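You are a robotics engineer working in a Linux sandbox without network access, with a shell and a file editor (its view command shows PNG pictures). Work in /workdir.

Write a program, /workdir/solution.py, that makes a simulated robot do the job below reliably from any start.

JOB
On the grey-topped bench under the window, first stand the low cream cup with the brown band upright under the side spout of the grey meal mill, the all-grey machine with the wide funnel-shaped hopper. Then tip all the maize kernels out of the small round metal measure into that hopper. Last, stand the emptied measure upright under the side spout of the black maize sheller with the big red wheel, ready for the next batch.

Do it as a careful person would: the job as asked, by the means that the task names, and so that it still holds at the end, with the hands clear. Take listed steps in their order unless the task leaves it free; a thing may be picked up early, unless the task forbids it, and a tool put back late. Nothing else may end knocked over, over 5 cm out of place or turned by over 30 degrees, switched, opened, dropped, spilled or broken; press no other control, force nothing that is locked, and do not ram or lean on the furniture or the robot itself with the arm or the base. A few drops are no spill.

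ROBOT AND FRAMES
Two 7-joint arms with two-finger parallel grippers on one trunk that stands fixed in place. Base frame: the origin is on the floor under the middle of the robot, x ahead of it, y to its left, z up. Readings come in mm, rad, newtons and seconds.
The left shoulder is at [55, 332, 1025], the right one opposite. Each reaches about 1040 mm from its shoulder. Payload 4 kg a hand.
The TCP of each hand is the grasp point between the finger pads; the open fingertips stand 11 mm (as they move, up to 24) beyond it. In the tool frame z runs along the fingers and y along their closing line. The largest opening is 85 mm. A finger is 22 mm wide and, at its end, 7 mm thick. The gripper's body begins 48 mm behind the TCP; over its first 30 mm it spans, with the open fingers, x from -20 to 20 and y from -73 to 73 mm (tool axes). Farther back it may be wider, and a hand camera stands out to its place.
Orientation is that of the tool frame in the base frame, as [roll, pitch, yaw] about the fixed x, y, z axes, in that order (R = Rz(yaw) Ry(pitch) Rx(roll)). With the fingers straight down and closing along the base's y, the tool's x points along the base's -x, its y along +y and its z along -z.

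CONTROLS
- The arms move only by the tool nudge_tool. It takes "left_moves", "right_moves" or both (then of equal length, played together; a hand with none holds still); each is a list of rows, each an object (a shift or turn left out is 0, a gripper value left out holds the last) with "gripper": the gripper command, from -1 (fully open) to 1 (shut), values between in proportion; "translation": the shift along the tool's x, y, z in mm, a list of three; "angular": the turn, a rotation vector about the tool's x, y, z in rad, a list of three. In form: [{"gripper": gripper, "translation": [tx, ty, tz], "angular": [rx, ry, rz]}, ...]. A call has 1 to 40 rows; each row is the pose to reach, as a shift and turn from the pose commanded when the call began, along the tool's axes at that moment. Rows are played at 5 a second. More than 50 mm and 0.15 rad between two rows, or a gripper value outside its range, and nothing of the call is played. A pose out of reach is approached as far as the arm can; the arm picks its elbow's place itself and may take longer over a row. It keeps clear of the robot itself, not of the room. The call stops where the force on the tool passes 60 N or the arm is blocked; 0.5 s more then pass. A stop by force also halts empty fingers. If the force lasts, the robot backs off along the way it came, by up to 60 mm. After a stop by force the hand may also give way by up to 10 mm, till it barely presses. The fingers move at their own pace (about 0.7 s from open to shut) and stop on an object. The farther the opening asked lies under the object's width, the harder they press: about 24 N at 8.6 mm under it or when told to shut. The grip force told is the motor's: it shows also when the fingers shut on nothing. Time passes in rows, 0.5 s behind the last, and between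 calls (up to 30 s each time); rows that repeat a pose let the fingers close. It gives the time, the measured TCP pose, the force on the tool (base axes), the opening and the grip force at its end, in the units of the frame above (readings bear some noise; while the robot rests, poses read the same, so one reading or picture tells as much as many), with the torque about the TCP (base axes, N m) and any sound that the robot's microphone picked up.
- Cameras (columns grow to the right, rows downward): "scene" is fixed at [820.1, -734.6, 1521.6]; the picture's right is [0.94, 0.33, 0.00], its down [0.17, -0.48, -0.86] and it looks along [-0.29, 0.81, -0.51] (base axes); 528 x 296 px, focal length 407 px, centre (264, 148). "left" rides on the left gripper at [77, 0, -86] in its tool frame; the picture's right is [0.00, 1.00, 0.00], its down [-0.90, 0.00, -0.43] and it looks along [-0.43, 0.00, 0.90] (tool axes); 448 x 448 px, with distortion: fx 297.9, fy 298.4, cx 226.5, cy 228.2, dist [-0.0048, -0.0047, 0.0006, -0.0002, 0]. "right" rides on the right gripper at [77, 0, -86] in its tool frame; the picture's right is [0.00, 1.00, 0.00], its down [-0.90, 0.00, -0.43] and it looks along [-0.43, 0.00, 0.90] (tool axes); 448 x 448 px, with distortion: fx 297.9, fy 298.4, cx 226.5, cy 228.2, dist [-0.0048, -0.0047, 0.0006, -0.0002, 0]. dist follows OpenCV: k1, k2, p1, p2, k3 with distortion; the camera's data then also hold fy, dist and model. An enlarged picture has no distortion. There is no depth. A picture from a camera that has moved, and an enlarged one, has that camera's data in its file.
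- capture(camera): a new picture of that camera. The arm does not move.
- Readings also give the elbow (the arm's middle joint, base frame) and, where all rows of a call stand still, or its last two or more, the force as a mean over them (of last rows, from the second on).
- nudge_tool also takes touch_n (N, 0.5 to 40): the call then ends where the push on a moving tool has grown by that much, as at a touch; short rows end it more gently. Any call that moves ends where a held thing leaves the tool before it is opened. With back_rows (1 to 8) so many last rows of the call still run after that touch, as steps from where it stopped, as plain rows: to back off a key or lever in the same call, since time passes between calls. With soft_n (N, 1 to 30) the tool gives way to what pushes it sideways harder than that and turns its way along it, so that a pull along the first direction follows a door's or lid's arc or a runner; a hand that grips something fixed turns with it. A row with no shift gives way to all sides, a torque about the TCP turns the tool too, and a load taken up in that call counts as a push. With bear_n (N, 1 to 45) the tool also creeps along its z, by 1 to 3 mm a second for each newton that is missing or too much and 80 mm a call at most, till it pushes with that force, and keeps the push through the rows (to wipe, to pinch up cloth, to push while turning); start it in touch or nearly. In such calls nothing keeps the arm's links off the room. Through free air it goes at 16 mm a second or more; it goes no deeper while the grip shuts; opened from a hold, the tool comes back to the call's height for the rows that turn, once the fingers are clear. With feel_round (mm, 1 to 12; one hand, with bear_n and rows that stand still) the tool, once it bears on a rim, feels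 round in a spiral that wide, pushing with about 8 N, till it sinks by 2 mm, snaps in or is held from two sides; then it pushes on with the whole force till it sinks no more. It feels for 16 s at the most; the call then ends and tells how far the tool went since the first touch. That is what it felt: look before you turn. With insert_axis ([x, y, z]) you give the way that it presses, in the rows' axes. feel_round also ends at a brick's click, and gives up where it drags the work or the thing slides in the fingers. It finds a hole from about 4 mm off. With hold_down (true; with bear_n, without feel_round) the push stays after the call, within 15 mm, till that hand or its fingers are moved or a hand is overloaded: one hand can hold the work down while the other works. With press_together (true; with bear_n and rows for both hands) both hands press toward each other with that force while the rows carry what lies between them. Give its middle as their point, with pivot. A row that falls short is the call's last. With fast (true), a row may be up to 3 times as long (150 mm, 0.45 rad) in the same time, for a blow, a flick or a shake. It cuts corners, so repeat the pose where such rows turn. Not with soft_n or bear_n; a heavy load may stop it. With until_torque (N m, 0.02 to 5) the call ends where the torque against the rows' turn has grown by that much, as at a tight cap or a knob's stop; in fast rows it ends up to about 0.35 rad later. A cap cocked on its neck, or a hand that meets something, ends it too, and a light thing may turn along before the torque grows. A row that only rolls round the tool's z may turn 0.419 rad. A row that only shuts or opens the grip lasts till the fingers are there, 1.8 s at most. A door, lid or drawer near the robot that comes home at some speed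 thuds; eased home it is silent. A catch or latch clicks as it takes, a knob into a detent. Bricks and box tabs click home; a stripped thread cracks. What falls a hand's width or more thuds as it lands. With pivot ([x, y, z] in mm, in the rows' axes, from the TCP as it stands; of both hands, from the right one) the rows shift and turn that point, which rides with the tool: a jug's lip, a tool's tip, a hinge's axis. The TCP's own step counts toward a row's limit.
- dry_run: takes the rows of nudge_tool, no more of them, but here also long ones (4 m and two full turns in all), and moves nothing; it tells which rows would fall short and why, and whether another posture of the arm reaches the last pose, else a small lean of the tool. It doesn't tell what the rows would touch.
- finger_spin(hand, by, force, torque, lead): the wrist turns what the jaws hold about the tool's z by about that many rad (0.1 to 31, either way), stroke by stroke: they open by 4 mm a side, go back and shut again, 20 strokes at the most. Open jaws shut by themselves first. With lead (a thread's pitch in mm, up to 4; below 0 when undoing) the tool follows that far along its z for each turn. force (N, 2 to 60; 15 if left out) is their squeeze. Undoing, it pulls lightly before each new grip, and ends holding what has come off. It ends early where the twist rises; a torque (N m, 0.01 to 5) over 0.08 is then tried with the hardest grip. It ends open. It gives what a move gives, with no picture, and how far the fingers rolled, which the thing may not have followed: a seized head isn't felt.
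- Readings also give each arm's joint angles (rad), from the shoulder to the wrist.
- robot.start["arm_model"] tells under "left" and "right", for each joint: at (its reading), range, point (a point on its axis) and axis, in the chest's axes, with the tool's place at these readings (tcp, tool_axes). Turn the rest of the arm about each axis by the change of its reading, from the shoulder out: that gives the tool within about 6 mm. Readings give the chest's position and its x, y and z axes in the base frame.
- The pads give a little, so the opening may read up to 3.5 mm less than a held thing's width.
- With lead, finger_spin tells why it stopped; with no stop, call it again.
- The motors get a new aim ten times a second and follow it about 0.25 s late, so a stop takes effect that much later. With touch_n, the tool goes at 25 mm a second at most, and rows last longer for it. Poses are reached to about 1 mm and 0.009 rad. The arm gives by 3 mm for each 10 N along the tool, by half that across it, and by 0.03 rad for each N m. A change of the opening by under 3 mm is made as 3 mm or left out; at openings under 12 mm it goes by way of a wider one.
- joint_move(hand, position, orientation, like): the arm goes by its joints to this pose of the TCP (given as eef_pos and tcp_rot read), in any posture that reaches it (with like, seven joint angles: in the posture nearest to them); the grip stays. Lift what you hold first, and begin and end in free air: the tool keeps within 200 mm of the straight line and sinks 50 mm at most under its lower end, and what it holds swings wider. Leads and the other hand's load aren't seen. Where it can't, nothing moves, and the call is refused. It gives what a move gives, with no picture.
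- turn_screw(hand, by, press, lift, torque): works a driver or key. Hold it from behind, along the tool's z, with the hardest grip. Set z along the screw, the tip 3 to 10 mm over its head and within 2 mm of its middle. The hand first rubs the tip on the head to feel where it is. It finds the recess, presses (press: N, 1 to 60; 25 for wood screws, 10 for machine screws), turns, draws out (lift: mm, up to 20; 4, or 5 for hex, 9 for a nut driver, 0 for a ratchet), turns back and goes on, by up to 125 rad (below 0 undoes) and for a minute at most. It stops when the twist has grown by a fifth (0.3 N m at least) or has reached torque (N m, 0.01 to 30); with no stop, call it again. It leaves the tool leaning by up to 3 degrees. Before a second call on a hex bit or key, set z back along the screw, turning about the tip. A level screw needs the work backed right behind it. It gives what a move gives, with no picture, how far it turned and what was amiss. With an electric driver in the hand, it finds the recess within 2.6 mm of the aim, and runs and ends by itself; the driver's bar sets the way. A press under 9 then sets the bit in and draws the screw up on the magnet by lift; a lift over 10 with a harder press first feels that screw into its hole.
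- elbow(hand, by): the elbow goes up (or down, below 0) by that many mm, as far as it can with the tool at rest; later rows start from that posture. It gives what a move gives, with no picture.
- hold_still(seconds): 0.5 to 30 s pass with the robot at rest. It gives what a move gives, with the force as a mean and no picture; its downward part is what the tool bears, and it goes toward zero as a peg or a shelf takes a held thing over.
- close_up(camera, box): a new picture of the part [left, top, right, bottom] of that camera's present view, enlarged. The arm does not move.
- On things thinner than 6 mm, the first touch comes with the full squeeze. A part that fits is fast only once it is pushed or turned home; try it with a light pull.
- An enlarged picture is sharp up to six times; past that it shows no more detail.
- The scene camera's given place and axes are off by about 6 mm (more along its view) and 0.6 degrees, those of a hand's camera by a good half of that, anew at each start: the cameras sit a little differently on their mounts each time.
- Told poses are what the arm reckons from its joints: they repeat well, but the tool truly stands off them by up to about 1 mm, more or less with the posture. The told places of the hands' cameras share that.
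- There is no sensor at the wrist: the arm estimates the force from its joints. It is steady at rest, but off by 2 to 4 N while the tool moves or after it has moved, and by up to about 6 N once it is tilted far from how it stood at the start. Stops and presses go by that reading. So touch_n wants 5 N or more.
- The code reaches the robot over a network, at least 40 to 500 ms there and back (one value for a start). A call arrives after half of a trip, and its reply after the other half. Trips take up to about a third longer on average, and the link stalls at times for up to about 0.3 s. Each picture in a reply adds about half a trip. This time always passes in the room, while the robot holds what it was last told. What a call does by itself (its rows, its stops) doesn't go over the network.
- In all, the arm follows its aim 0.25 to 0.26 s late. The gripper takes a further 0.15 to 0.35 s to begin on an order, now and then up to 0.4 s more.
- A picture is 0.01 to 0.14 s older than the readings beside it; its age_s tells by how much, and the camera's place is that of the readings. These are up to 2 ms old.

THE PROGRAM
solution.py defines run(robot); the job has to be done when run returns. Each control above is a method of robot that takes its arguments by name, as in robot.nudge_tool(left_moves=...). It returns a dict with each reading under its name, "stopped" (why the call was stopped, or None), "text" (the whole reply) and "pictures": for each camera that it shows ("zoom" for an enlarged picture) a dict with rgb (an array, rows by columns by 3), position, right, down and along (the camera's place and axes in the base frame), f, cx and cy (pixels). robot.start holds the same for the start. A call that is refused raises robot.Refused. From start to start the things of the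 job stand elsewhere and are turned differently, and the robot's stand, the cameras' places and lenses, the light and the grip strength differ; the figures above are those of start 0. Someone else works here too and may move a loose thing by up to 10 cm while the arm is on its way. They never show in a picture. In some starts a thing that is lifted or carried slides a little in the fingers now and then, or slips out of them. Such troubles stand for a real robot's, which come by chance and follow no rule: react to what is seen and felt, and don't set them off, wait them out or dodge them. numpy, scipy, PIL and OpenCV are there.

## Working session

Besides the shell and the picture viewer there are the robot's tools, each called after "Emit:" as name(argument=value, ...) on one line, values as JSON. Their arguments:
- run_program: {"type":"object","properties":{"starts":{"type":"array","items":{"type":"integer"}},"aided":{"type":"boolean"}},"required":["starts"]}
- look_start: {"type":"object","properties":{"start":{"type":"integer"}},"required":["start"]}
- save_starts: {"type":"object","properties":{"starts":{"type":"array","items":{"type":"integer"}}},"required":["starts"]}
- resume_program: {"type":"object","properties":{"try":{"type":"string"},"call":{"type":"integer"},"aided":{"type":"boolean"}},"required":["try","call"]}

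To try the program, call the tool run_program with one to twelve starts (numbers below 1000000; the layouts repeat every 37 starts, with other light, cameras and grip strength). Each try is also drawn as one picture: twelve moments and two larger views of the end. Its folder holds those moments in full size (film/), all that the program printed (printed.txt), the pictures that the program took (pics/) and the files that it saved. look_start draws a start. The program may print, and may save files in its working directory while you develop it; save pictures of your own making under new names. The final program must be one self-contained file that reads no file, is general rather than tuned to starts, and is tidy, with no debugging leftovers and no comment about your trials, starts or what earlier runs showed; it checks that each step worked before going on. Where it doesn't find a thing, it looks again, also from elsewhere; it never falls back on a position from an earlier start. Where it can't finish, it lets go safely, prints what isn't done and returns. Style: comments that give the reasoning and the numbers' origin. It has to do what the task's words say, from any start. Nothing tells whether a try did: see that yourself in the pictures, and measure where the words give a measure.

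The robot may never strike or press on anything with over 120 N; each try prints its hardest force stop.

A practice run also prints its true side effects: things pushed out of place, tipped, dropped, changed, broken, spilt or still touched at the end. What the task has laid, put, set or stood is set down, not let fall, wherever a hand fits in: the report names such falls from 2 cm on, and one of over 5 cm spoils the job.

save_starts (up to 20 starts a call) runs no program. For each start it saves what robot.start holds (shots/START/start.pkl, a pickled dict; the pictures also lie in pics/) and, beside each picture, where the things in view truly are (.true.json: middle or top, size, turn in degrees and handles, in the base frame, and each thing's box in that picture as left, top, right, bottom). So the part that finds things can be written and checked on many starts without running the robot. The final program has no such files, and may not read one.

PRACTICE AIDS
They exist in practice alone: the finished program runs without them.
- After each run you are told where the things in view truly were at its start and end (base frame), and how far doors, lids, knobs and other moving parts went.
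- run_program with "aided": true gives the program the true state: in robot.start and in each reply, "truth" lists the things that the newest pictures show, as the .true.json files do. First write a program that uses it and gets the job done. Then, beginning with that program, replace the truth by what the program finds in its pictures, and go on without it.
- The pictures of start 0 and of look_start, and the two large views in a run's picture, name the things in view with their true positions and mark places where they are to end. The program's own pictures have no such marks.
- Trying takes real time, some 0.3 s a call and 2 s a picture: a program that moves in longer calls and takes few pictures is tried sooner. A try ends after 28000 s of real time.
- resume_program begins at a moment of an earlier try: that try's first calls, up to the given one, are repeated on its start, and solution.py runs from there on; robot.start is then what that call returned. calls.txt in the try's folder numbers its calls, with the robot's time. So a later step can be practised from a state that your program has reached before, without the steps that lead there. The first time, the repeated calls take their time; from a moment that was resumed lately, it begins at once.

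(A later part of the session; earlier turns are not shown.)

```bash
cd /workdir/dev; wc -l src/*.py; cat src/a_head.py src/b_see.py
```

```text
  121 src/a_head.py
  316 src/b_see.py
  265 src/c_kin.py
  287 src/d_plan.py
   27 src/e_look.py
  525 src/f_job.py
   97 src/x_aided.py
   23 src/x_survey.py
   47 src/z_debug.py
 1708 total
"""Cup under the meal mill's spout, kernels into its hopper, measure under the sheller's spout."""
from contextlib import suppress
from dataclasses import dataclass, field, replace
from functools import partial
from itertools import islice

import cv2
import numpy as np
from scipy import ndimage, optimize
from scipy.spatial.transform import Rotation

# ------------------------------------------------------------------------------------------------
# The things of the job. Lengths in mm, angles in rad. Sizes were measured in rectified pictures.
# "Bench axes": origin on the floor under the hopper's axis, u toward the wall, v along the bench
# toward the sheller, z up. Where these axes lie is found anew in the pictures at every start.
# ------------------------------------------------------------------------------------------------
BENCH_TOP, BENCH_FRONT, WALL = 800.0, -180.0, 420.0
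HOPPER_RIM_Z, HOPPER_RADIUS = 1071.0, 64.0
MILL_SPOUT, SHELLER_SPOUT = (0.0, -118.0), (0.0, 250.0)

# What is fixed to the bench, as boxes (half sizes) and cylinders along an axis (radius, half length).
SOLIDS = [
    # meal mill: hopper in three steps, body, grinding disc, column, foot, plate, spout, crank
    ('z', (0, 0, 1052), (65, 20)), ('z', (0, 0, 1022), (54, 12)), ('z', (0, 0, 1000), (36, 14)),
    ('u', (0, 0, 950), (37, 43)), ('v', (0, -40, 950), (50, 16)), ('z', (0, 0, 860), (24, 60)),
    ('z', (0, 0, 820), (37, 20)), ('box', (0, 0, 804), (56, 56, 9)),
    ('v', (0, -88, 932), (16, 34)), ('z', (0, -117, 921), (11, 12)),
    ('u', (-65, 0, 950), (16, 26)), ('box', (-85, 0, 895), (7, 11, 58)), ('u', (-130, 0, 840), (15, 42)),
    # maize sheller: body, inlet, wheel, legs, plate, spout, crank
    ('u', (0, 390, 965), (58, 50)), ('z', (0, 390, 1050), (38, 42)), ('u', (-52, 390, 965), (104, 10)),
    ('box', (0, 390, 860), (20, 50, 60)), ('box', (0, 390, 804), (56, 56, 9)),
    ('v', (0, 293, 950), (17, 45)), ('z', (0, 252, 936), (11, 12)),
    ('box', (-68, 390, 920), (8, 14, 60)), ('u', (-113, 390, 875), (15, 42)),
    # the third machine, beyond the sheller: bowl, body, spouts, crank
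    ('z', (10, 820, 1090), (100, 50)), ('z', (10, 820, 930), (80, 130)), ('box', (10, 830, 890), (70, 180, 90)),
    ('box', (-110, 820, 880), (70, 30, 70)),
    # sausage filler: gear case, barrel, crank; last, the maize cobs by the wall
    ('box', (-20, -300, 875), (58, 24, 77)), ('box', (-20, -420, 862), (52, 110, 62)),
    ('box', (-88, -300, 880), (12, 16, 52)), ('u', (-143, -300, 845), (15, 44)),
    ('box', (310, 402, 818), (76, 76, 19)),
]


@dataclass(frozen=True)
class Vessel:
    name: str
    radius: float       # at the rim, mid-wall
    outline: float      # radius of the rim's clearest edge in pictures
    height: float
    foot: float         # radius of the base
    flare: float        # outward lean of the wall under the rim
    spout: tuple        # where it is to stand, in bench axes


CUP = Vessel('cup', 46.0, 49.3, 59.0, 24.0, 0.17, MILL_SPOUT)
MEASURE = Vessel('measure', 39.0, 39.0, 70.0, 40.0, 0.0, SHELLER_SPOUT)
UP, LEVEL = np.array([0.0, 0.0, 1.0]), np.eye(3)
RANDOM = np.random.default_rng(0)


def unit(v):
    return v / np.linalg.norm(v, axis=-1, keepdims=True)


def turn(axis, angle):
    """Rotation matrices about axis 0, 1 or 2 for an array of angles."""
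    angle = np.asarray(angle, float)
    i, j = (axis + 1) % 3, (axis + 2) % 3
    R = np.zeros(angle.shape + (3, 3))
    R[..., axis, axis] = 1
    R[..., i, i] = R[..., j, j] = np.cos(angle)
    R[..., j, i] = np.sin(angle)
    R[..., i, j] = -R[..., j, i]
    return R


def apply(R, v):
    return np.einsum('...ij,...j->...i', R, v)


def inverse(R):
    return np.swapaxes(R, -1, -2)


def heading(angle):
    return np.stack([np.cos(angle), np.sin(angle), np.zeros_like(angle)], -1)


def wrap(angle):
    return (angle + np.pi) % (2 * np.pi) - np.pi


def around(count):
    return np.arange(count) * 2 * np.pi / count


@dataclass(frozen=True)
class Bench:
    """Where the bench axes lie in the base frame."""
    x: float
    y: float
    yaw: float

    def to_base(self, points):
        return np.asarray(points, float) @ turn(2, self.yaw).T + (self.x, self.y, 0)

    def from_base(self, points):
        return (np.asarray(points, float) - (self.x, self.y, 0)) @ turn(2, self.yaw)


@dataclass
class Placed:
    """A vessel on the bench: the middle of its base, where its handle points, and its axes."""
    vessel: Vessel
    foot: np.ndarray
    handle: float = None
    axes: np.ndarray = field(default_factory=LEVEL.copy)

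    @property
    def upright(self):
        return self.axes[2, 2] > 0.9


# ------------------------------------------------------------------------------------------------
# Seeing. There is no depth, but the heights of all rims are known, so a rim is found by laying its
# circle over the picture and asking how well the picture's edges run along it.
# ------------------------------------------------------------------------------------------------
def sample(image, pixels):
    """The image's values at pixels (..., 2); zero outside it."""
    flat = np.float32(pixels).reshape(-1, 2)
    rows = np.resize(flat, (len(flat) // 1024 + 1, 1024, 2))        # remap wants a picture-shaped map
    values = cv2.remap(image, rows, None, cv2.INTER_LINEAR)
    return values.reshape(-1, *image.shape[2:])[:len(flat)].reshape(pixels.shape[:-1] + image.shape[2:])


class View:
    """A picture and its camera; `error` is the camera's true shift and twist, in its own axes."""

    def __init__(self, picture, error=np.zeros(6)):
        told = np.array([picture[name] for name in ('right', 'down', 'along')]).T
        self.eye = picture['position'] + told @ error[:3]
        self.axes = told @ Rotation.from_rotvec(error[3:]).as_matrix()
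        self.focal = np.array([picture['f'], picture.get('fy', picture['f'])])
        self.centre = np.array([picture['cx'], picture['cy']]) - 0.5
        self.dist = picture.get('dist', np.zeros(5))
        # Brightness, red over green, green over blue. In logarithms, shade leaves a surface's hue and
        # its edges' contrast alone; the offset calms the grain in the dark.
        r, g, b = np.log(np.float32(picture['rgb']) + 12).transpose(2, 0, 1)
        self.colour = np.dstack([(r + g + b) / 3, r - g, g - b])
        self.clear = np.ones(r.shape, np.float32)
        self.fields = {}

    def project(self, points):
        local = np.float32(points - self.eye) @ np.float32(self.axes)
        depth = np.maximum(local[..., 2], 1)
        x, y = local[..., 0] / depth, local[..., 1] / depth
        k1, k2, p1, p2, k3 = np.float32(self.dist)
        rr = np.minimum(x * x + y * y, 2)
        gain = 1 + rr * (k1 + rr * (k2 + rr * k3))
        x, y = x * gain + 2 * p1 * x * y + p2 * (rr + 2 * x * x), y * gain + p1 * (rr + 2 * y * y) + 2 * p2 * x * y
        pixels = np.stack([x, y], -1) * np.float32(self.focal) + np.float32(self.centre)
        return np.where(local[..., 2:] > 1, np.clip(pixels, -9999, 9999), -9999)

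    def at(self, image, points):
        return sample(image, self.project(points))

    def pixels_per_mm(self, point):
        return self.focal[0] / max((point - self.eye) @ self.axes[:, 2], 50)

    def hide_fingers(self, opening):
        """Leaves out what the hand's own fingers cover: their outline as read off its pictures."""
        finger = np.array([(-0.04, 0.07), (0.09, 0.07), (0.16, 0.29), (0.42, 0.31), (0.8, 0.6), (0.8, 1), (-0.04, 1)])
        for side in (1, -1):
            outline = (finger + opening / np.array([238, 1400])) * (side, 1)
            cv2.fillPoly(self.clear, [np.int32(outline * self.focal + self.centre)], 0)

    def hide_machines(self, bench, fixtures):
        """Leaves out whatever of the machines stands higher than the vessels' rims."""
        height, width = self.clear.shape
        rows, columns = np.mgrid[0:height:4, 0:width:4] + 1.5
        rays = np.dstack([(np.dstack([columns, rows]) - self.centre) / self.focal, np.ones_like(rows)]) @ self.axes.T
        reach = (np.arange(880, 1150, 8) - self.eye[2]) / np.minimum(rays[..., 2:], -1e-3)
        points = bench.from_base(self.eye + rays[:, :, None] * reach[..., None])
        free = (fixtures.distance(points) > 0) | (reach < 0) | (points[..., 0] > WALL - 10)
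        self.clear *= cv2.resize(np.float32(free.all(-1)), (width, height))

    def edges(self, blur):
        """Per pixel the edge's direction, as a doubled angle, with a length that saturates at 1."""
        if blur not in self.fields:
            smooth = cv2.GaussianBlur(self.colour * np.float32([1, 2, 2]), (0, 0), 0.7)
            dx, dy = (cv2.Sobel(smooth, -1, *order, scale=1 / 8) for order in ((1, 0), (0, 1)))
            tensor = np.dstack([(dx * dx - dy * dy).sum(2), (2 * dx * dy).sum(2), (dx * dx + dy * dy).sum(2)])
            # A slope of 3.5 % per pixel counts half: more than the grain, less than the faintest rim.
            field = tensor[..., :2] / (tensor[..., 2:] + 0.035 ** 2)
            self.fields[blur] = cv2.GaussianBlur(field * self.clear[..., None], (0, 0), blur)
        return self.fields[blur]

    def along(self, curve, blur):
        """How well edges run along curves (..., points, 3): 1 if all the way, about 0 in clutter."""
        pixels = self.project(curve)
        tx, ty = np.moveaxis(unit(np.diff(pixels, axis=-2) + 1e-6), -1, 0)
        field = sample(self.edges(blur), (pixels[..., 1:, :] + pixels[..., :-1, :]) / 2)
        return (field[..., 0] * (ty * ty - tx * tx) - field[..., 1] * 2 * tx * ty).mean(-1)


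def circle(radius, pieces=32):
    """A closed level polygon round the origin whose sides' middles lie at this radius."""
    return heading(np.linspace(0, 2 * np.pi, pieces + 1)) * radius / np.cos(np.pi / pieces)


def grid(xs, ys, z):
    return np.stack(np.broadcast_arrays(xs[:, None], ys, z), -1)


def peaks(places, score, count):
    """The places (rows, columns, 3) at the score's highest local maxima."""
    top = score == ndimage.maximum_filter(score, 9)
    return places[top][np.argsort(-score[top])[:count]]


def climb(score, middle, spread, rounds=12, count=400):
    """The parameters near `middle` with the best score, by sampling round the best so far."""
    middle, cover = np.array(middle, float), np.diag(np.square(spread, dtype=float))
    for _ in range(rounds):
        tries = RANDOM.multivariate_normal(middle, cover, count)
        best = tries[np.argsort(-score(tries))[:count // 10]]
        # The spread is taken about the old middle, so it doesn't shrink while the best still drift.
        cover = 0.7 * (best - middle).T @ (best - middle) / len(best) + 0.3 * cover
        middle = best.mean(0)
    return middle


def lengthwise(u):
    return np.linspace((u, -300, BENCH_TOP), (u, 620, BENCH_TOP), 33)


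# Edges that tell where the bench lies, in bench axes, and how much each counts.
HOPPER_RIM = circle(HOPPER_RADIUS - 2) + UP * HOPPER_RIM_Z
INLET_RIM = circle(34.5) + (0, 390, 1092)
LANDMARKS = np.array([HOPPER_RIM, INLET_RIM] + [lengthwise(u) for u in (BENCH_FRONT, 20, 220)])
LANDMARK_WEIGHTS = np.array([2, 0.8, 0.7, 0.5, 0.5])        # the last two are the seams between the planks
RED_WHEEL = circle(95)[:, [2, 0, 1]] + (-52, 390, 965)
RED_CASE = grid(np.array([-50, -20, 10]), np.array([-300]), 920.0)[:, 0]     # the sausage filler's


def laid(points, poses):
    """Points in bench axes, in the base frame for each of the bench's poses (x, y, yaw)."""
    flat = points.reshape(-1, 3) @ inverse(turn(2, poses[:, 2])) + (poses[:, :3] * (1, 1, 0))[:, None]
    return flat.reshape(-1, *points.shape)


def rough_bench(view):
    """The bench's place from one far view, and how sure that is.

    Every circle that might be the hopper's rim is tried with every turn of the bench about it.
    """
    steps = np.arange(-1200, 1200, 6.0)
    places = grid(steps, steps, HOPPER_RIM_Z)
    rims = peaks(places, view.along(places[:, :, None] + circle(HOPPER_RADIUS - 1, 20), 0.8), 12)
    poses = np.array([(x, y, yaw) for x, y, _ in rims for yaw in around(360)])
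    # Paint has red over green 0.35 or more above its green over blue, the floor's tiles 0.15 at most.
    paint = cv2.dilate(np.clip((view.colour[..., 1] - view.colour[..., 2] - 0.15) / 0.2, 0, 1), np.ones((3, 3)))
    reddish = np.clip((view.colour[..., 1] - 0.15) / 0.15, 0, 1)
    score = view.along(laid(LANDMARKS, poses), 1.5) @ LANDMARK_WEIGHTS
    for image, points, weight in ((paint, RED_WHEEL, 1), (paint, RED_CASE, 0.5),
                                  (reddish, lengthwise(BENCH_FRONT - 80), 0.5),
                                  (reddish, lengthwise(BENCH_FRONT + 40), -0.5)):
        score += weight * view.at(image, laid(points, poses)).mean(-1)
    return Bench(*poses[score.argmax()]), score.max()


def fine_bench(views, bench):
    """The bench's place and the hand camera's error, from views with the hand turned differently.

    The camera's error turns with the hand and the bench doesn't, which tells the two apart.
    Also returns how well the hopper's rim and the sheller's inlet then fit.
    """
    usual = np.array([3, 3, 5, 0.005, 0.005, 0.005])        # the camera's error, as stated for the robot

    def fits(tries, blur):
        points, total = laid(LANDMARKS, tries), 0
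        for view in views:
            shift, twist = (tries[:, None, None, k:k + 3] @ view.axes.T for k in (3, 6))
            total += view.along(points - shift - np.cross(twist, points - view.eye), blur) / len(views)
        return total

    best = np.r_[bench.x, bench.y, bench.yaw, np.zeros(6)]
    for blur, spread in ((4, np.r_[18, 18, 0.02, usual]), (2, np.r_[4, 4, 0.007, usual / 2]),
                         (0.8, np.r_[2, 2, 0.004, usual / 3])):
        best = climb(lambda t: fits(t, blur) @ LANDMARK_WEIGHTS - 0.01 * np.square(t[:, 3:] / usual).sum(1),
                     best, spread)
    return Bench(*best[:3]), best[3:], fits(best[None], 0.8)[0, :2].min()


def rim_of(vessel, pieces=32):
    return circle(vessel.outline, pieces) + UP * vessel.height


def rim_fit(view, rims, blur):
    """How well rims (..., points, 3) fit, judged by their visible part if that is half or more."""
    return view.along(rims, blur) / np.maximum(view.at(view.clear, rims).mean(-1), 0.5)


def tint(view, rim):
    """How the colour inside a rim differs from that of the bench round it."""
    middle = rim.mean(0)
    colours = []
    for scales in ((0.85, 0.6, 0.35), (1.5, 1.8)):
        points = np.concatenate([middle + (rim - middle) * scale for scale in scales])
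        points = points[view.at(view.clear, points) > 0.9]
        colours.append(np.median(view.at(view.colour, points), 0) if len(points) > 8 else np.full(3, np.nan))
    return colours[0] - colours[1]


def looks_like(vessel, brighter, redder, yellower):
    """The cup is cream inside and about as bright as the bench; the measure is a dark well."""
    if vessel is CUP:
        return brighter > -0.6 and 0.04 < yellower < 0.35 and redder < 0.2
    return brighter < -0.15 and (brighter < -0.6 or not 0.06 < yellower < 0.2)


def find_vessel(view, vessel, places, axes=LEVEL, expected=True):
    """Where among the places (a grid on the bench) the vessel stands, with its rim's fit; or None.

    Colour helps to pick it out of a whole bench. Where it is `expected`, shade would only mislead.
    """
    rim, rough_rim = rim_of(vessel) @ axes.T, rim_of(vessel, 16) @ axes.T
    # The blur spans the grid's step, and then the rim's thickness.
    scale = view.pixels_per_mm(places.mean((0, 1)))
    coarse, fine = np.clip([1.6 * scale, 0.9 * scale], 0.7, 4)
    found = []
    for place in peaks(places, rim_fit(view, places[:, :, None] + rough_rim, coarse), 5):
        shift = climb(lambda t: rim_fit(view, place + rim + (t * (1, 1, 0))[:, None], fine), (0, 0, 0), (2, 2, 0), 4, 100)
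        foot = place + shift
        if expected or looks_like(vessel, *tint(view, foot + rim)):
            found.append((float(rim_fit(view, foot + rim, fine)), foot))
    return max(found, key=lambda pair: pair[0], default=(0, None))


def lying_outline(eye, poses):
    """The edges (poses, 5, 9, 3) that a measure on its side shows; a pose is its middle's x, y and its heading.

    They are the two halves of its near end, the upper half of its far end, and its two flanks.
    """
    middle = np.c_[poses[:, :2], np.full(len(poses), BENCH_TOP + MEASURE.foot)]
    axis, sight = heading(poses[:, 2]), eye - middle
    axis *= np.where((sight * axis).sum(1, keepdims=True) < 0, -1, 1)
    side = np.cross(axis, sight)
    flank = np.arccos(np.minimum(MEASURE.foot / np.linalg.norm(side, axis=1, keepdims=True), 1))
    frame = np.stack([np.cross(unit(side), axis), unit(side), axis], 1)
    run, end = np.linspace(-1, 1, 9), np.ones(9)
    angles = np.stack([flank * run, np.pi + (np.pi - flank) * run, flank * run, flank * end, -flank * end], 1)
    heights = np.array([end, end, -end, run, run])[..., None] * MEASURE.height / 2
    return middle[:, None, None] + (MEASURE.foot * heading(angles) + heights * UP) @ frame[:, None]


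def find_fallen(views, places):
    """The measure lying on its side among the places, or None.

    Grey on grey, it fits no better in one view than clutter does, but clutter doesn't fit in several.
    """
    def fit(poses, width):
        total = shown = 0
        for view in views:
            outline = lying_outline(view.eye, poses)
            blur = np.clip(width * view.pixels_per_mm(places.mean((0, 1))), 0.7, 4)
            total += view.along(outline, blur).mean(1)
            shown += view.at(view.clear, outline[:, :, 4]).mean(1)
        return total / np.maximum(shown, 2.5)

    ways, flat = around(32)[:16], places.reshape(-1, 3)[:, :2]
    fits = np.array([fit(np.c_[flat, np.full(len(flat), way)], 2.5) for way in ways])
    poses = np.c_[flat, ways[fits.argmax(0)]].reshape(places.shape)
    poses = np.array([climb(partial(fit, width=0.9), pose, (3, 3, 0.1), 6, 150)
                      for pose in peaks(poses, fits.max(0).reshape(places.shape[:2]), 5)])
    fits = fit(poses, 0.9)
    if fits.max() < 0.36:
        return None
    x, y, way = poses[fits.argmax()]
    middle = np.array([x, y, BENCH_TOP + MEASURE.foot])
    ends = [turn(2, angle) @ turn(1, np.pi / 2) for angle in (way, way + np.pi)]
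    axes = min(ends, key=lambda axes: end_brightness(views, middle + axes[:, 2] * MEASURE.height / 2, axes))
    return Placed(MEASURE, middle - axes[:, 2] * MEASURE.height / 2, axes=axes)


def end_brightness(views, middle, axes):
    """How much brighter than the bench one end of a lying measure is; the open end is the darker one."""
    face = middle + np.r_[circle(14, 8), circle(26, 16)] @ axes.T
    bench = middle + circle(110) - MEASURE.foot * UP
    seen = [np.median(view.at(view.colour[..., 0], face)) - np.median(view.at(view.colour[..., 0], bench))
            for view in views if unit(view.eye - middle) @ axes[:, 2] > 0.2 and view.at(view.clear, face).min() > 0.9]
    return np.mean(seen) if seen else -0.5


HANDLE_WAYS = around(120)


def handle_signs(view, foot):
    """For each of HANDLE_WAYS, how much the view looks like the cup's handle pointing that way.

    From above it is a bright bar, 9 mm wide, from the rim to 66 mm off the axis.
    """
    bar = np.linspace((53, 0, 55), (66, 0, 52), 6)
    lines = foot + (bar + np.array([0, -4.5, 4.5, -9, 9])[:, None, None] * (0, 1, 0)) @ inverse(turn(2, HANDLE_WAYS))[:, None]
    edges = view.along(lines[:, 1:3], max(0.7, 1.2 * view.pixels_per_mm(foot))).mean(1)
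    brightness = view.at(view.colour[..., 0], lines).mean(-1)
    ridge = np.clip((brightness[:, :1] - brightness[:, 3:]) / 0.2, -1, 1).mean(1)
    return (edges + ridge) / 2 * view.at(view.clear, lines).min((1, 2))


def find_shift(view, rim, tcp, rot):
    """How a held vessel has moved in the fingers, and its rim's fit; `rim` is in tool axes.

    Returns a shift and a rotation about the TCP. Between the pads a vessel can slide, and swing about
    their closing line, but hardly move in any other way.
    """
    usual = np.array([4, 2, 4, 0.04, 0.1, 0.04])

    def fit(tries, blur):
        moved = rim @ inverse(Rotation.from_rotvec(tries[:, 3:]).as_matrix()) + tries[:, None, :3]
        return rim_fit(view, moved @ rot.T + tcp, blur)

    best = np.zeros(6)
    for blur, spread in ((6, 1.2 * usual), (2.5, usual / 2)):
        best = climb(lambda t: fit(t, blur) - 0.005 * np.square(t / usual).sum(1), best, spread, 8)
    return best[:3], Rotation.from_rotvec(best[3:]), fit(best[None], 2.5)[0]


def shows_kernels(view, middle, radius):
    """Whether maize shows through a round, level opening.

    Its green is over its blue by 0.7 or more, that of bare metal by 0.2; a kernel covers 50 mm^2.
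    """
    steps = np.arange(-radius, radius)
    points = grid(steps, steps, 0.0)
    points = middle + points[np.linalg.norm(points, axis=-1) < radius - 7]
    return ((view.at(view.colour[..., 2], points) > 0.45) & (view.at(view.clear, points) > 0.9)).sum() > 20
```

```bash
cd /workdir/dev; cat src/c_kin.py
```

```text
# ------------------------------------------------------------------------------------------------
# Arm model and clearance
# ------------------------------------------------------------------------------------------------
class Chain:
    """Kinematics of one arm, for many postures at once."""

    def __init__(self, start, hand):
        model = start['arm_model'][hand]
        points, axes = np.array(model['point'] + [model['tcp']]), np.array(model['axis'])
        tool = np.array(model['tool_axes']).T
        # Turned back to all-zero readings the arm stands straight up; its axes are then z, y, z, ...
        for i in range(7):
            back = Rotation.from_rotvec(-model['at'][i] * unit(axes[i])).as_matrix()
            points[i + 1:] = (points[i + 1:] - points[i]) @ back.T + points[i]
            axes[i + 1:] = axes[i + 1:] @ back.T
            tool = back @ tool
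        self.origin = points[0] + start['chest position']
        self.links = np.diff(points, axis=0)
        self.sign = np.sign(axes.sum(1))
        self.tool = np.round(tool)
        self.low, self.high = np.array(model['range']).T
        self.shoulder = self.origin + UP * self.links[0, 2]

    def frames(self, q):
        """Places (n, 8, 3) and axes (n, 8, 3, 3) of the seven joints and the tool."""
        q = np.atleast_2d(q) * self.sign
        P, F = np.empty((len(q), 8, 3)), np.empty((len(q), 8, 3, 3))
        P[:, 0], R = self.origin, np.eye(3)
        for i in range(7):
            F[:, i] = R = R @ turn(1 if i % 2 else 2, q[:, i])
            P[:, i + 1] = P[:, i] + R @ self.links[i]
        F[:, 7] = R @ self.tool
        return P, F

    def pose(self, q):
        P, F = self.frames(q)
        return (P[0, 7], F[0, 7]) if np.ndim(q) == 1 else (P[:, 7], F[:, 7])

    def axes(self, F):
        return np.stack([F[:, i, :, 1 if i % 2 else 2] * self.sign[i] for i in range(7)], 1)

    def slack(self, q):
        """Angle left to the nearest joint's end."""
        return np.minimum(q - self.low, self.high - q).min(-1)

    def solve(self, q, pos, rot, rounds=5):
        """The postures next to q that have these tool poses (Newton), and whether they got there."""
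        q = np.atleast_2d(q).copy()
        for last in [False] * rounds + [True]:
            P, F = self.frames(q)
            twist = np.cross(F[:, 7], rot, axis=-2).sum(-1) / 2
            # 300 mm, the hand's length, weighs a shift against a turn.
            error = np.concatenate([(pos - P[:, 7]) / 300, twist], 1)
            if last:
                return q, (np.abs(error).max(1) < 0.003) & ((F[:, 7] * rot).sum((1, 2)) > 2.9)
            axes = self.axes(F)
            J = np.concatenate([np.cross(axes, P[:, 7:] - P[:, :7]) / 300, axes], 2)
            step = apply(J, np.linalg.solve(inverse(J) @ J + 1e-4 * np.eye(6), error[..., None])[..., 0])
            q += step / np.maximum(1, np.abs(step).max(1, keepdims=True) / 0.4)

    def level(self, q, up):
        """The postures next to q in which the tool's vector `up` points straight up."""
        q = np.atleast_2d(q).copy()
        for _ in range(5):
            F = self.frames(q)[1]
            now = F[:, 7] @ up
            J = np.cross(self.axes(F), now[:, None])
            step = apply(J, np.linalg.solve(inverse(J) @ J + 1e-3 * np.eye(3), (UP - now)[..., None])[..., 0])
            q += step / np.maximum(1, np.abs(step).max(1, keepdims=True) / 0.5)
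        return q

    def postures(self, pos, rot, swivels=np.radians([-100, -75, -50, -25, 0, 25, 50, 75, 100])):
        """Postures for the tool poses, with the elbow swung by each swivel from straight up.

        Returns them with the index of their pose. The closed form leaves out the links' small
        side offsets; solve() puts them back in.
        """
        upper, fore, hand = self.links[1:, 2].reshape(3, 2).sum(1)
        reach = pos - rot[:, :, 2] * hand - self.shoulder
        span = np.linalg.norm(reach, axis=1)
        usable = np.flatnonzero((span < upper + fore - 3) & (span > 250))
        index, swivel, shoulder, wrist = (a.ravel() for a in np.meshgrid(usable, swivels, (1, -1), (1, -1)))
        reach, span = reach[index], span[index, None]
        side = unit(np.cross(reach, UP))
        along = (upper ** 2 - fore ** 2 + span ** 2) / (2 * span)
        out = np.cos(swivel)[:, None] * np.cross(side, unit(reach)) + np.sin(swivel)[:, None] * side
        elbow = along * unit(reach) + np.sqrt(upper ** 2 - along ** 2) * out

        def aim(v, branch):
            return np.arctan2(branch * v[:, 1], branch * v[:, 0]), branch * np.arccos(np.clip(v[:, 2], -1, 1))

        q1, q2 = aim(elbow / upper, shoulder)
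        R = turn(2, q1) @ turn(1, q2)
        q3, q4 = aim(apply(inverse(R), (reach - elbow) / fore), 1)
        M = inverse(R @ turn(2, q3) @ turn(1, q4)) @ rot[index] @ self.tool.T
        q5, q6 = aim(M[:, :, 2], wrist)
        q7 = np.arctan2(wrist * M[:, 2, 1], -wrist * M[:, 2, 0])
        q = np.stack([q1, q2, q3, q4, q5, q6, q7], 1) * self.sign
        keep = self.slack(q) > 0
        q, reached = self.solve(q[keep], pos[index[keep]], rot[index[keep]], 3)
        good = reached & (self.slack(q) > JOINT_SLACK)
        return q[good], index[keep][good]


JOINT_SLACK = 0.08      # kept from the joints' ends: a joint move lands within 0.03 rad of its posture
HANDLE_RADIUS = 18.0
FULL_OPENING = 85.0
OPENING = 34.0          # the fingers pass a wall with 15 mm to spare on each side
FINGERTIP = np.array([-11.0, 0, 24])    # its lower corner when shut, in tool axes: a finger is 22 mm wide

# Balls that cover the arm: (frame, x, y, z, radius). Frames 1 to 4 ride on the links, 7 is the tool.
ARM_BALLS = np.array(
    [(1, 0, 0, 0, 72), (1, 0, 0, 70, 66), (1, 0, 0, 140, 58), (1, 0, 0, 210, 56), (2, 0, 0, 70, 58),
     (2, 0, 0, 140, 68), (2, 0, 0, 210, 76), (3, 0, 0, 70, 64), (3, 0, 0, 140, 54), (3, 0, 0, 200, 50),
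     (4, 0, 0, 50, 54), (4, 0, 0, 106, 62), (7, 0, 0, -265, 52)]
    + [(7, 0, 0, z, 42) for z in (-225, -190, -155, -122)]
    + [(7, 0, 0, -80, 28), (7, -42, 0, -108, 28), (7, 82, 0, -105, 24), (7, 55, 0, -115, 18)]
    + [(7, 58, y, -160, 28) for y in (-30, 0, 30)]
    + [(7, 0, side * y, z, r) for side in (-1, 1)
       for y, z, r in ((30, -85, 22), (52, -75, 21), (38, -48, 21), (27, -22, 18), (20, -2, 12), (20, 13, 12))],
    float)


def solid_distance(points, kind, middle, size):
    offset = np.abs(points - np.float32(middle))
    if kind == 'box':
        beyond = offset - np.float32(size)
    else:
        axis = 'uvz'.index(kind)
        radial = np.hypot(offset[..., axis - 1], offset[..., axis - 2])
        beyond = np.stack([radial - size[0], offset[..., axis] - size[1]], -1)
    return np.sqrt((np.maximum(beyond, 0) ** 2).sum(-1)) + np.minimum(beyond.max(-1), 0)


class Fixtures:
    """Distance to the machines and the wall, looked up in a 10 mm grid in bench axes."""
    CORNER, STEP, SHAPE = np.array([-330, -680, 780]), 10, (77, 180, 52)

    def __init__(self):
        points = np.float32(np.stack(np.indices(self.SHAPE), -1) * self.STEP + self.CORNER)
        self.grid = WALL - points[..., 0]
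        for solid in SOLIDS:
            self.grid = np.minimum(self.grid, solid_distance(points, *solid))

    def distance(self, points):
        cells = (points.reshape(-1, 3) - self.CORNER) / self.STEP
        return ndimage.map_coordinates(self.grid, cells.T, order=1, mode='nearest').reshape(points.shape[:-1])


def handle_middle(handle):
    """The cup's handle is a loop under the rim that reaches 75 mm from the axis."""
    return heading(handle) * 62 + UP * 36


def vessel_balls(vessel, handle=None):
    """Balls (x, y, z, radius) that cover a vessel standing at the origin."""
    ring = heading(around(8))
    balls = [np.c_[ring * (r - 12) + UP * z, np.full(8, 15)]
             for r, z in ((vessel.radius, vessel.height - 13), (vessel.foot, 15))]
    if handle is not None:
        balls.append([(*handle_middle(handle), HANDLE_RADIUS)])
    return np.concatenate(balls)


@dataclass
class Hold:
    """How a vessel sits in the hand: the middle of its base and its axes, in tool axes."""
    vessel: Vessel
    foot: np.ndarray
    axes: np.ndarray
    handle: float = None

    def tool_pose(self, foot, axes):
        """The tool's poses that give the vessel these poses."""
        rot = axes @ self.axes.T
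        return foot - rot @ self.foot, rot

    def lead(self):
        """From the pinch to where the fingers are out of the vessel, in tool axes.

        That is back along them, a little steeper, and 38 mm along the vessel's axis: they reach in by 24.
        """
        back = 0.2 * self.axes[:, 2] - (0, 0, 1)
        return back * 38 / (back @ self.axes[:, 2])

    def placed(self, foot, yaw):
        return Placed(self.vessel, foot, None if self.handle is None else self.handle + yaw)

    def balls(self):
        balls = vessel_balls(self.vessel, self.handle)
        return np.c_[balls[:, :3] @ self.axes.T + self.foot, balls[:, 3]]


class Space:
    """What one arm has to keep clear of at the moment."""

    def __init__(self, chain, fixtures, bench, loose, other_arm, hold=None):
        self.chain, self.fixtures, self.bench, self.hold = chain, fixtures, bench, hold
        self.loose, self.other_arm = loose, other_arm
        self.balls = ARM_BALLS
        if hold is not None:
            carried = hold.balls()
            self.balls = np.r_[ARM_BALLS, np.c_[np.full(len(carried), 7), carried]]
            fingers = (self.balls[:, 3] > -30) & (np.arange(len(self.balls)) < len(ARM_BALLS))
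            fingers &= self.balls[:, 0] == 7
            self.balls[fingers, 2] -= 12 * np.sign(self.balls[fingers, 2])      # shut on the wall

    def gap(self, q, standing=False):
        """The least clearance of each posture. With `standing`, the held vessel may be on the bench."""
        P, F = self.chain.frames(q)
        frame, radius = self.balls[:, 0].astype(int), self.balls[:, 4]
        points = np.empty((len(P), len(frame), 3))
        for k in set(frame):
            points[:, frame == k] = P[:, k, None] + self.balls[frame == k, 1:4] @ inverse(F[:, k])
        local = self.bench.from_base(points)
        top = np.hypot(np.maximum(BENCH_FRONT - local[..., 0], 0), np.maximum(local[..., 2] - BENCH_TOP, 0))
        # The bench's height is known exactly, so a vessel may be carried low: 11 mm up counts as close,
        # 17 mm as well clear.
        held = np.s_[len(ARM_BALLS):]
        top[:, held] = np.inf if standing else radius[held] + 5 * (top[:, held] - radius[held] - 10)
        gaps = np.minimum(top, self.fixtures.distance(local))
        for thing in self.loose:
            half, about = thing.vessel.height / 2, (points - thing.foot) @ thing.axes
            gaps = np.minimum(gaps, solid_distance(about, 'z', half * UP, (thing.vessel.radius + 3, half)))
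            if thing.handle is not None:
                gaps = np.minimum(gaps, np.linalg.norm(about - handle_middle(thing.handle), axis=-1) - HANDLE_RADIUS)
        # The robot itself: the plate that bears the arms, the post on it, both arms' feet, the other arm.
        moving = points[:, 3:]
        own = np.minimum(solid_distance(moving, 'box', (45, 0, 700), (128, 462, 42)),
                         solid_distance(moving, 'z', (-45, 0, 1400), (35, 700)))
        own = np.minimum(own, solid_distance(np.abs(moving), 'z', (60, 330, 900), (65, 190)))
        squares = ((moving ** 2).sum(-1)[..., None] + (self.other_arm[:, :3] ** 2).sum(-1)
                   - 2 * moving @ self.other_arm[:, :3].T)
        own = np.minimum(own, (np.sqrt(np.maximum(squares, 0)) - self.other_arm[:, 3]).min(-1))
        upper_arm = np.linalg.norm(points[:, 12:] - points[:, 2, None], axis=-1) - 90
        own[:, 9:] = np.minimum(own[:, 9:], upper_arm)
        gaps[:, 3:] = np.minimum(gaps[:, 3:], own)
        return (gaps - radius).min(1)


def parked_balls(chain, q):
    """A few generous balls (x, y, z, radius) over an arm at rest, its hand and camera included."""
    P, F = chain.frames(q)
    links = [(*(P[0, int(k)] + F[0, int(k)] @ (x, y, z)), r + 10) for k, x, y, z, r in ARM_BALLS[:13]]
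    hand = [(*(P[0, 7] + F[0, 7] @ (x, 0, z)), r) for x, z, r in ((15, -180, 95), (20, -100, 100), (0, -30, 85))]
    return np.array(links + hand)


def pinch(vessel, lean, side):
    """The hold with one finger inside the rim and one outside.

    Both vessels are too wide to be taken across. The fingers point along the vessel's x, `lean` away
    from straight down with the camera on top, and close across the wall on its +y or -y `side`.
    """
    rot = turn(0, -side * vessel.flare) @ turn(1, -lean) @ np.diag([1.0, -1, -1])
    # The fingertip goes 24 mm under the rim, which gives the pads a long lever against the vessel's
    # weight; less with a flat hand, whose pads would otherwise span too much of the curved wall.
    # What they span is centred on the pinch.
    depth = np.interp(lean, np.radians([45, 65]), [24, 17])
    behind, ahead = depth * np.tan(lean), 22 * np.cos(lean)
    on_wall = turn(0, -side * vessel.flare) @ ((behind - ahead) / 2, 0, -depth)
    pos = on_wall + (0, side * (vessel.radius - 2), vessel.height) - rot @ FINGERTIP
    return Hold(vessel, -rot.T @ pos, rot.T)
```

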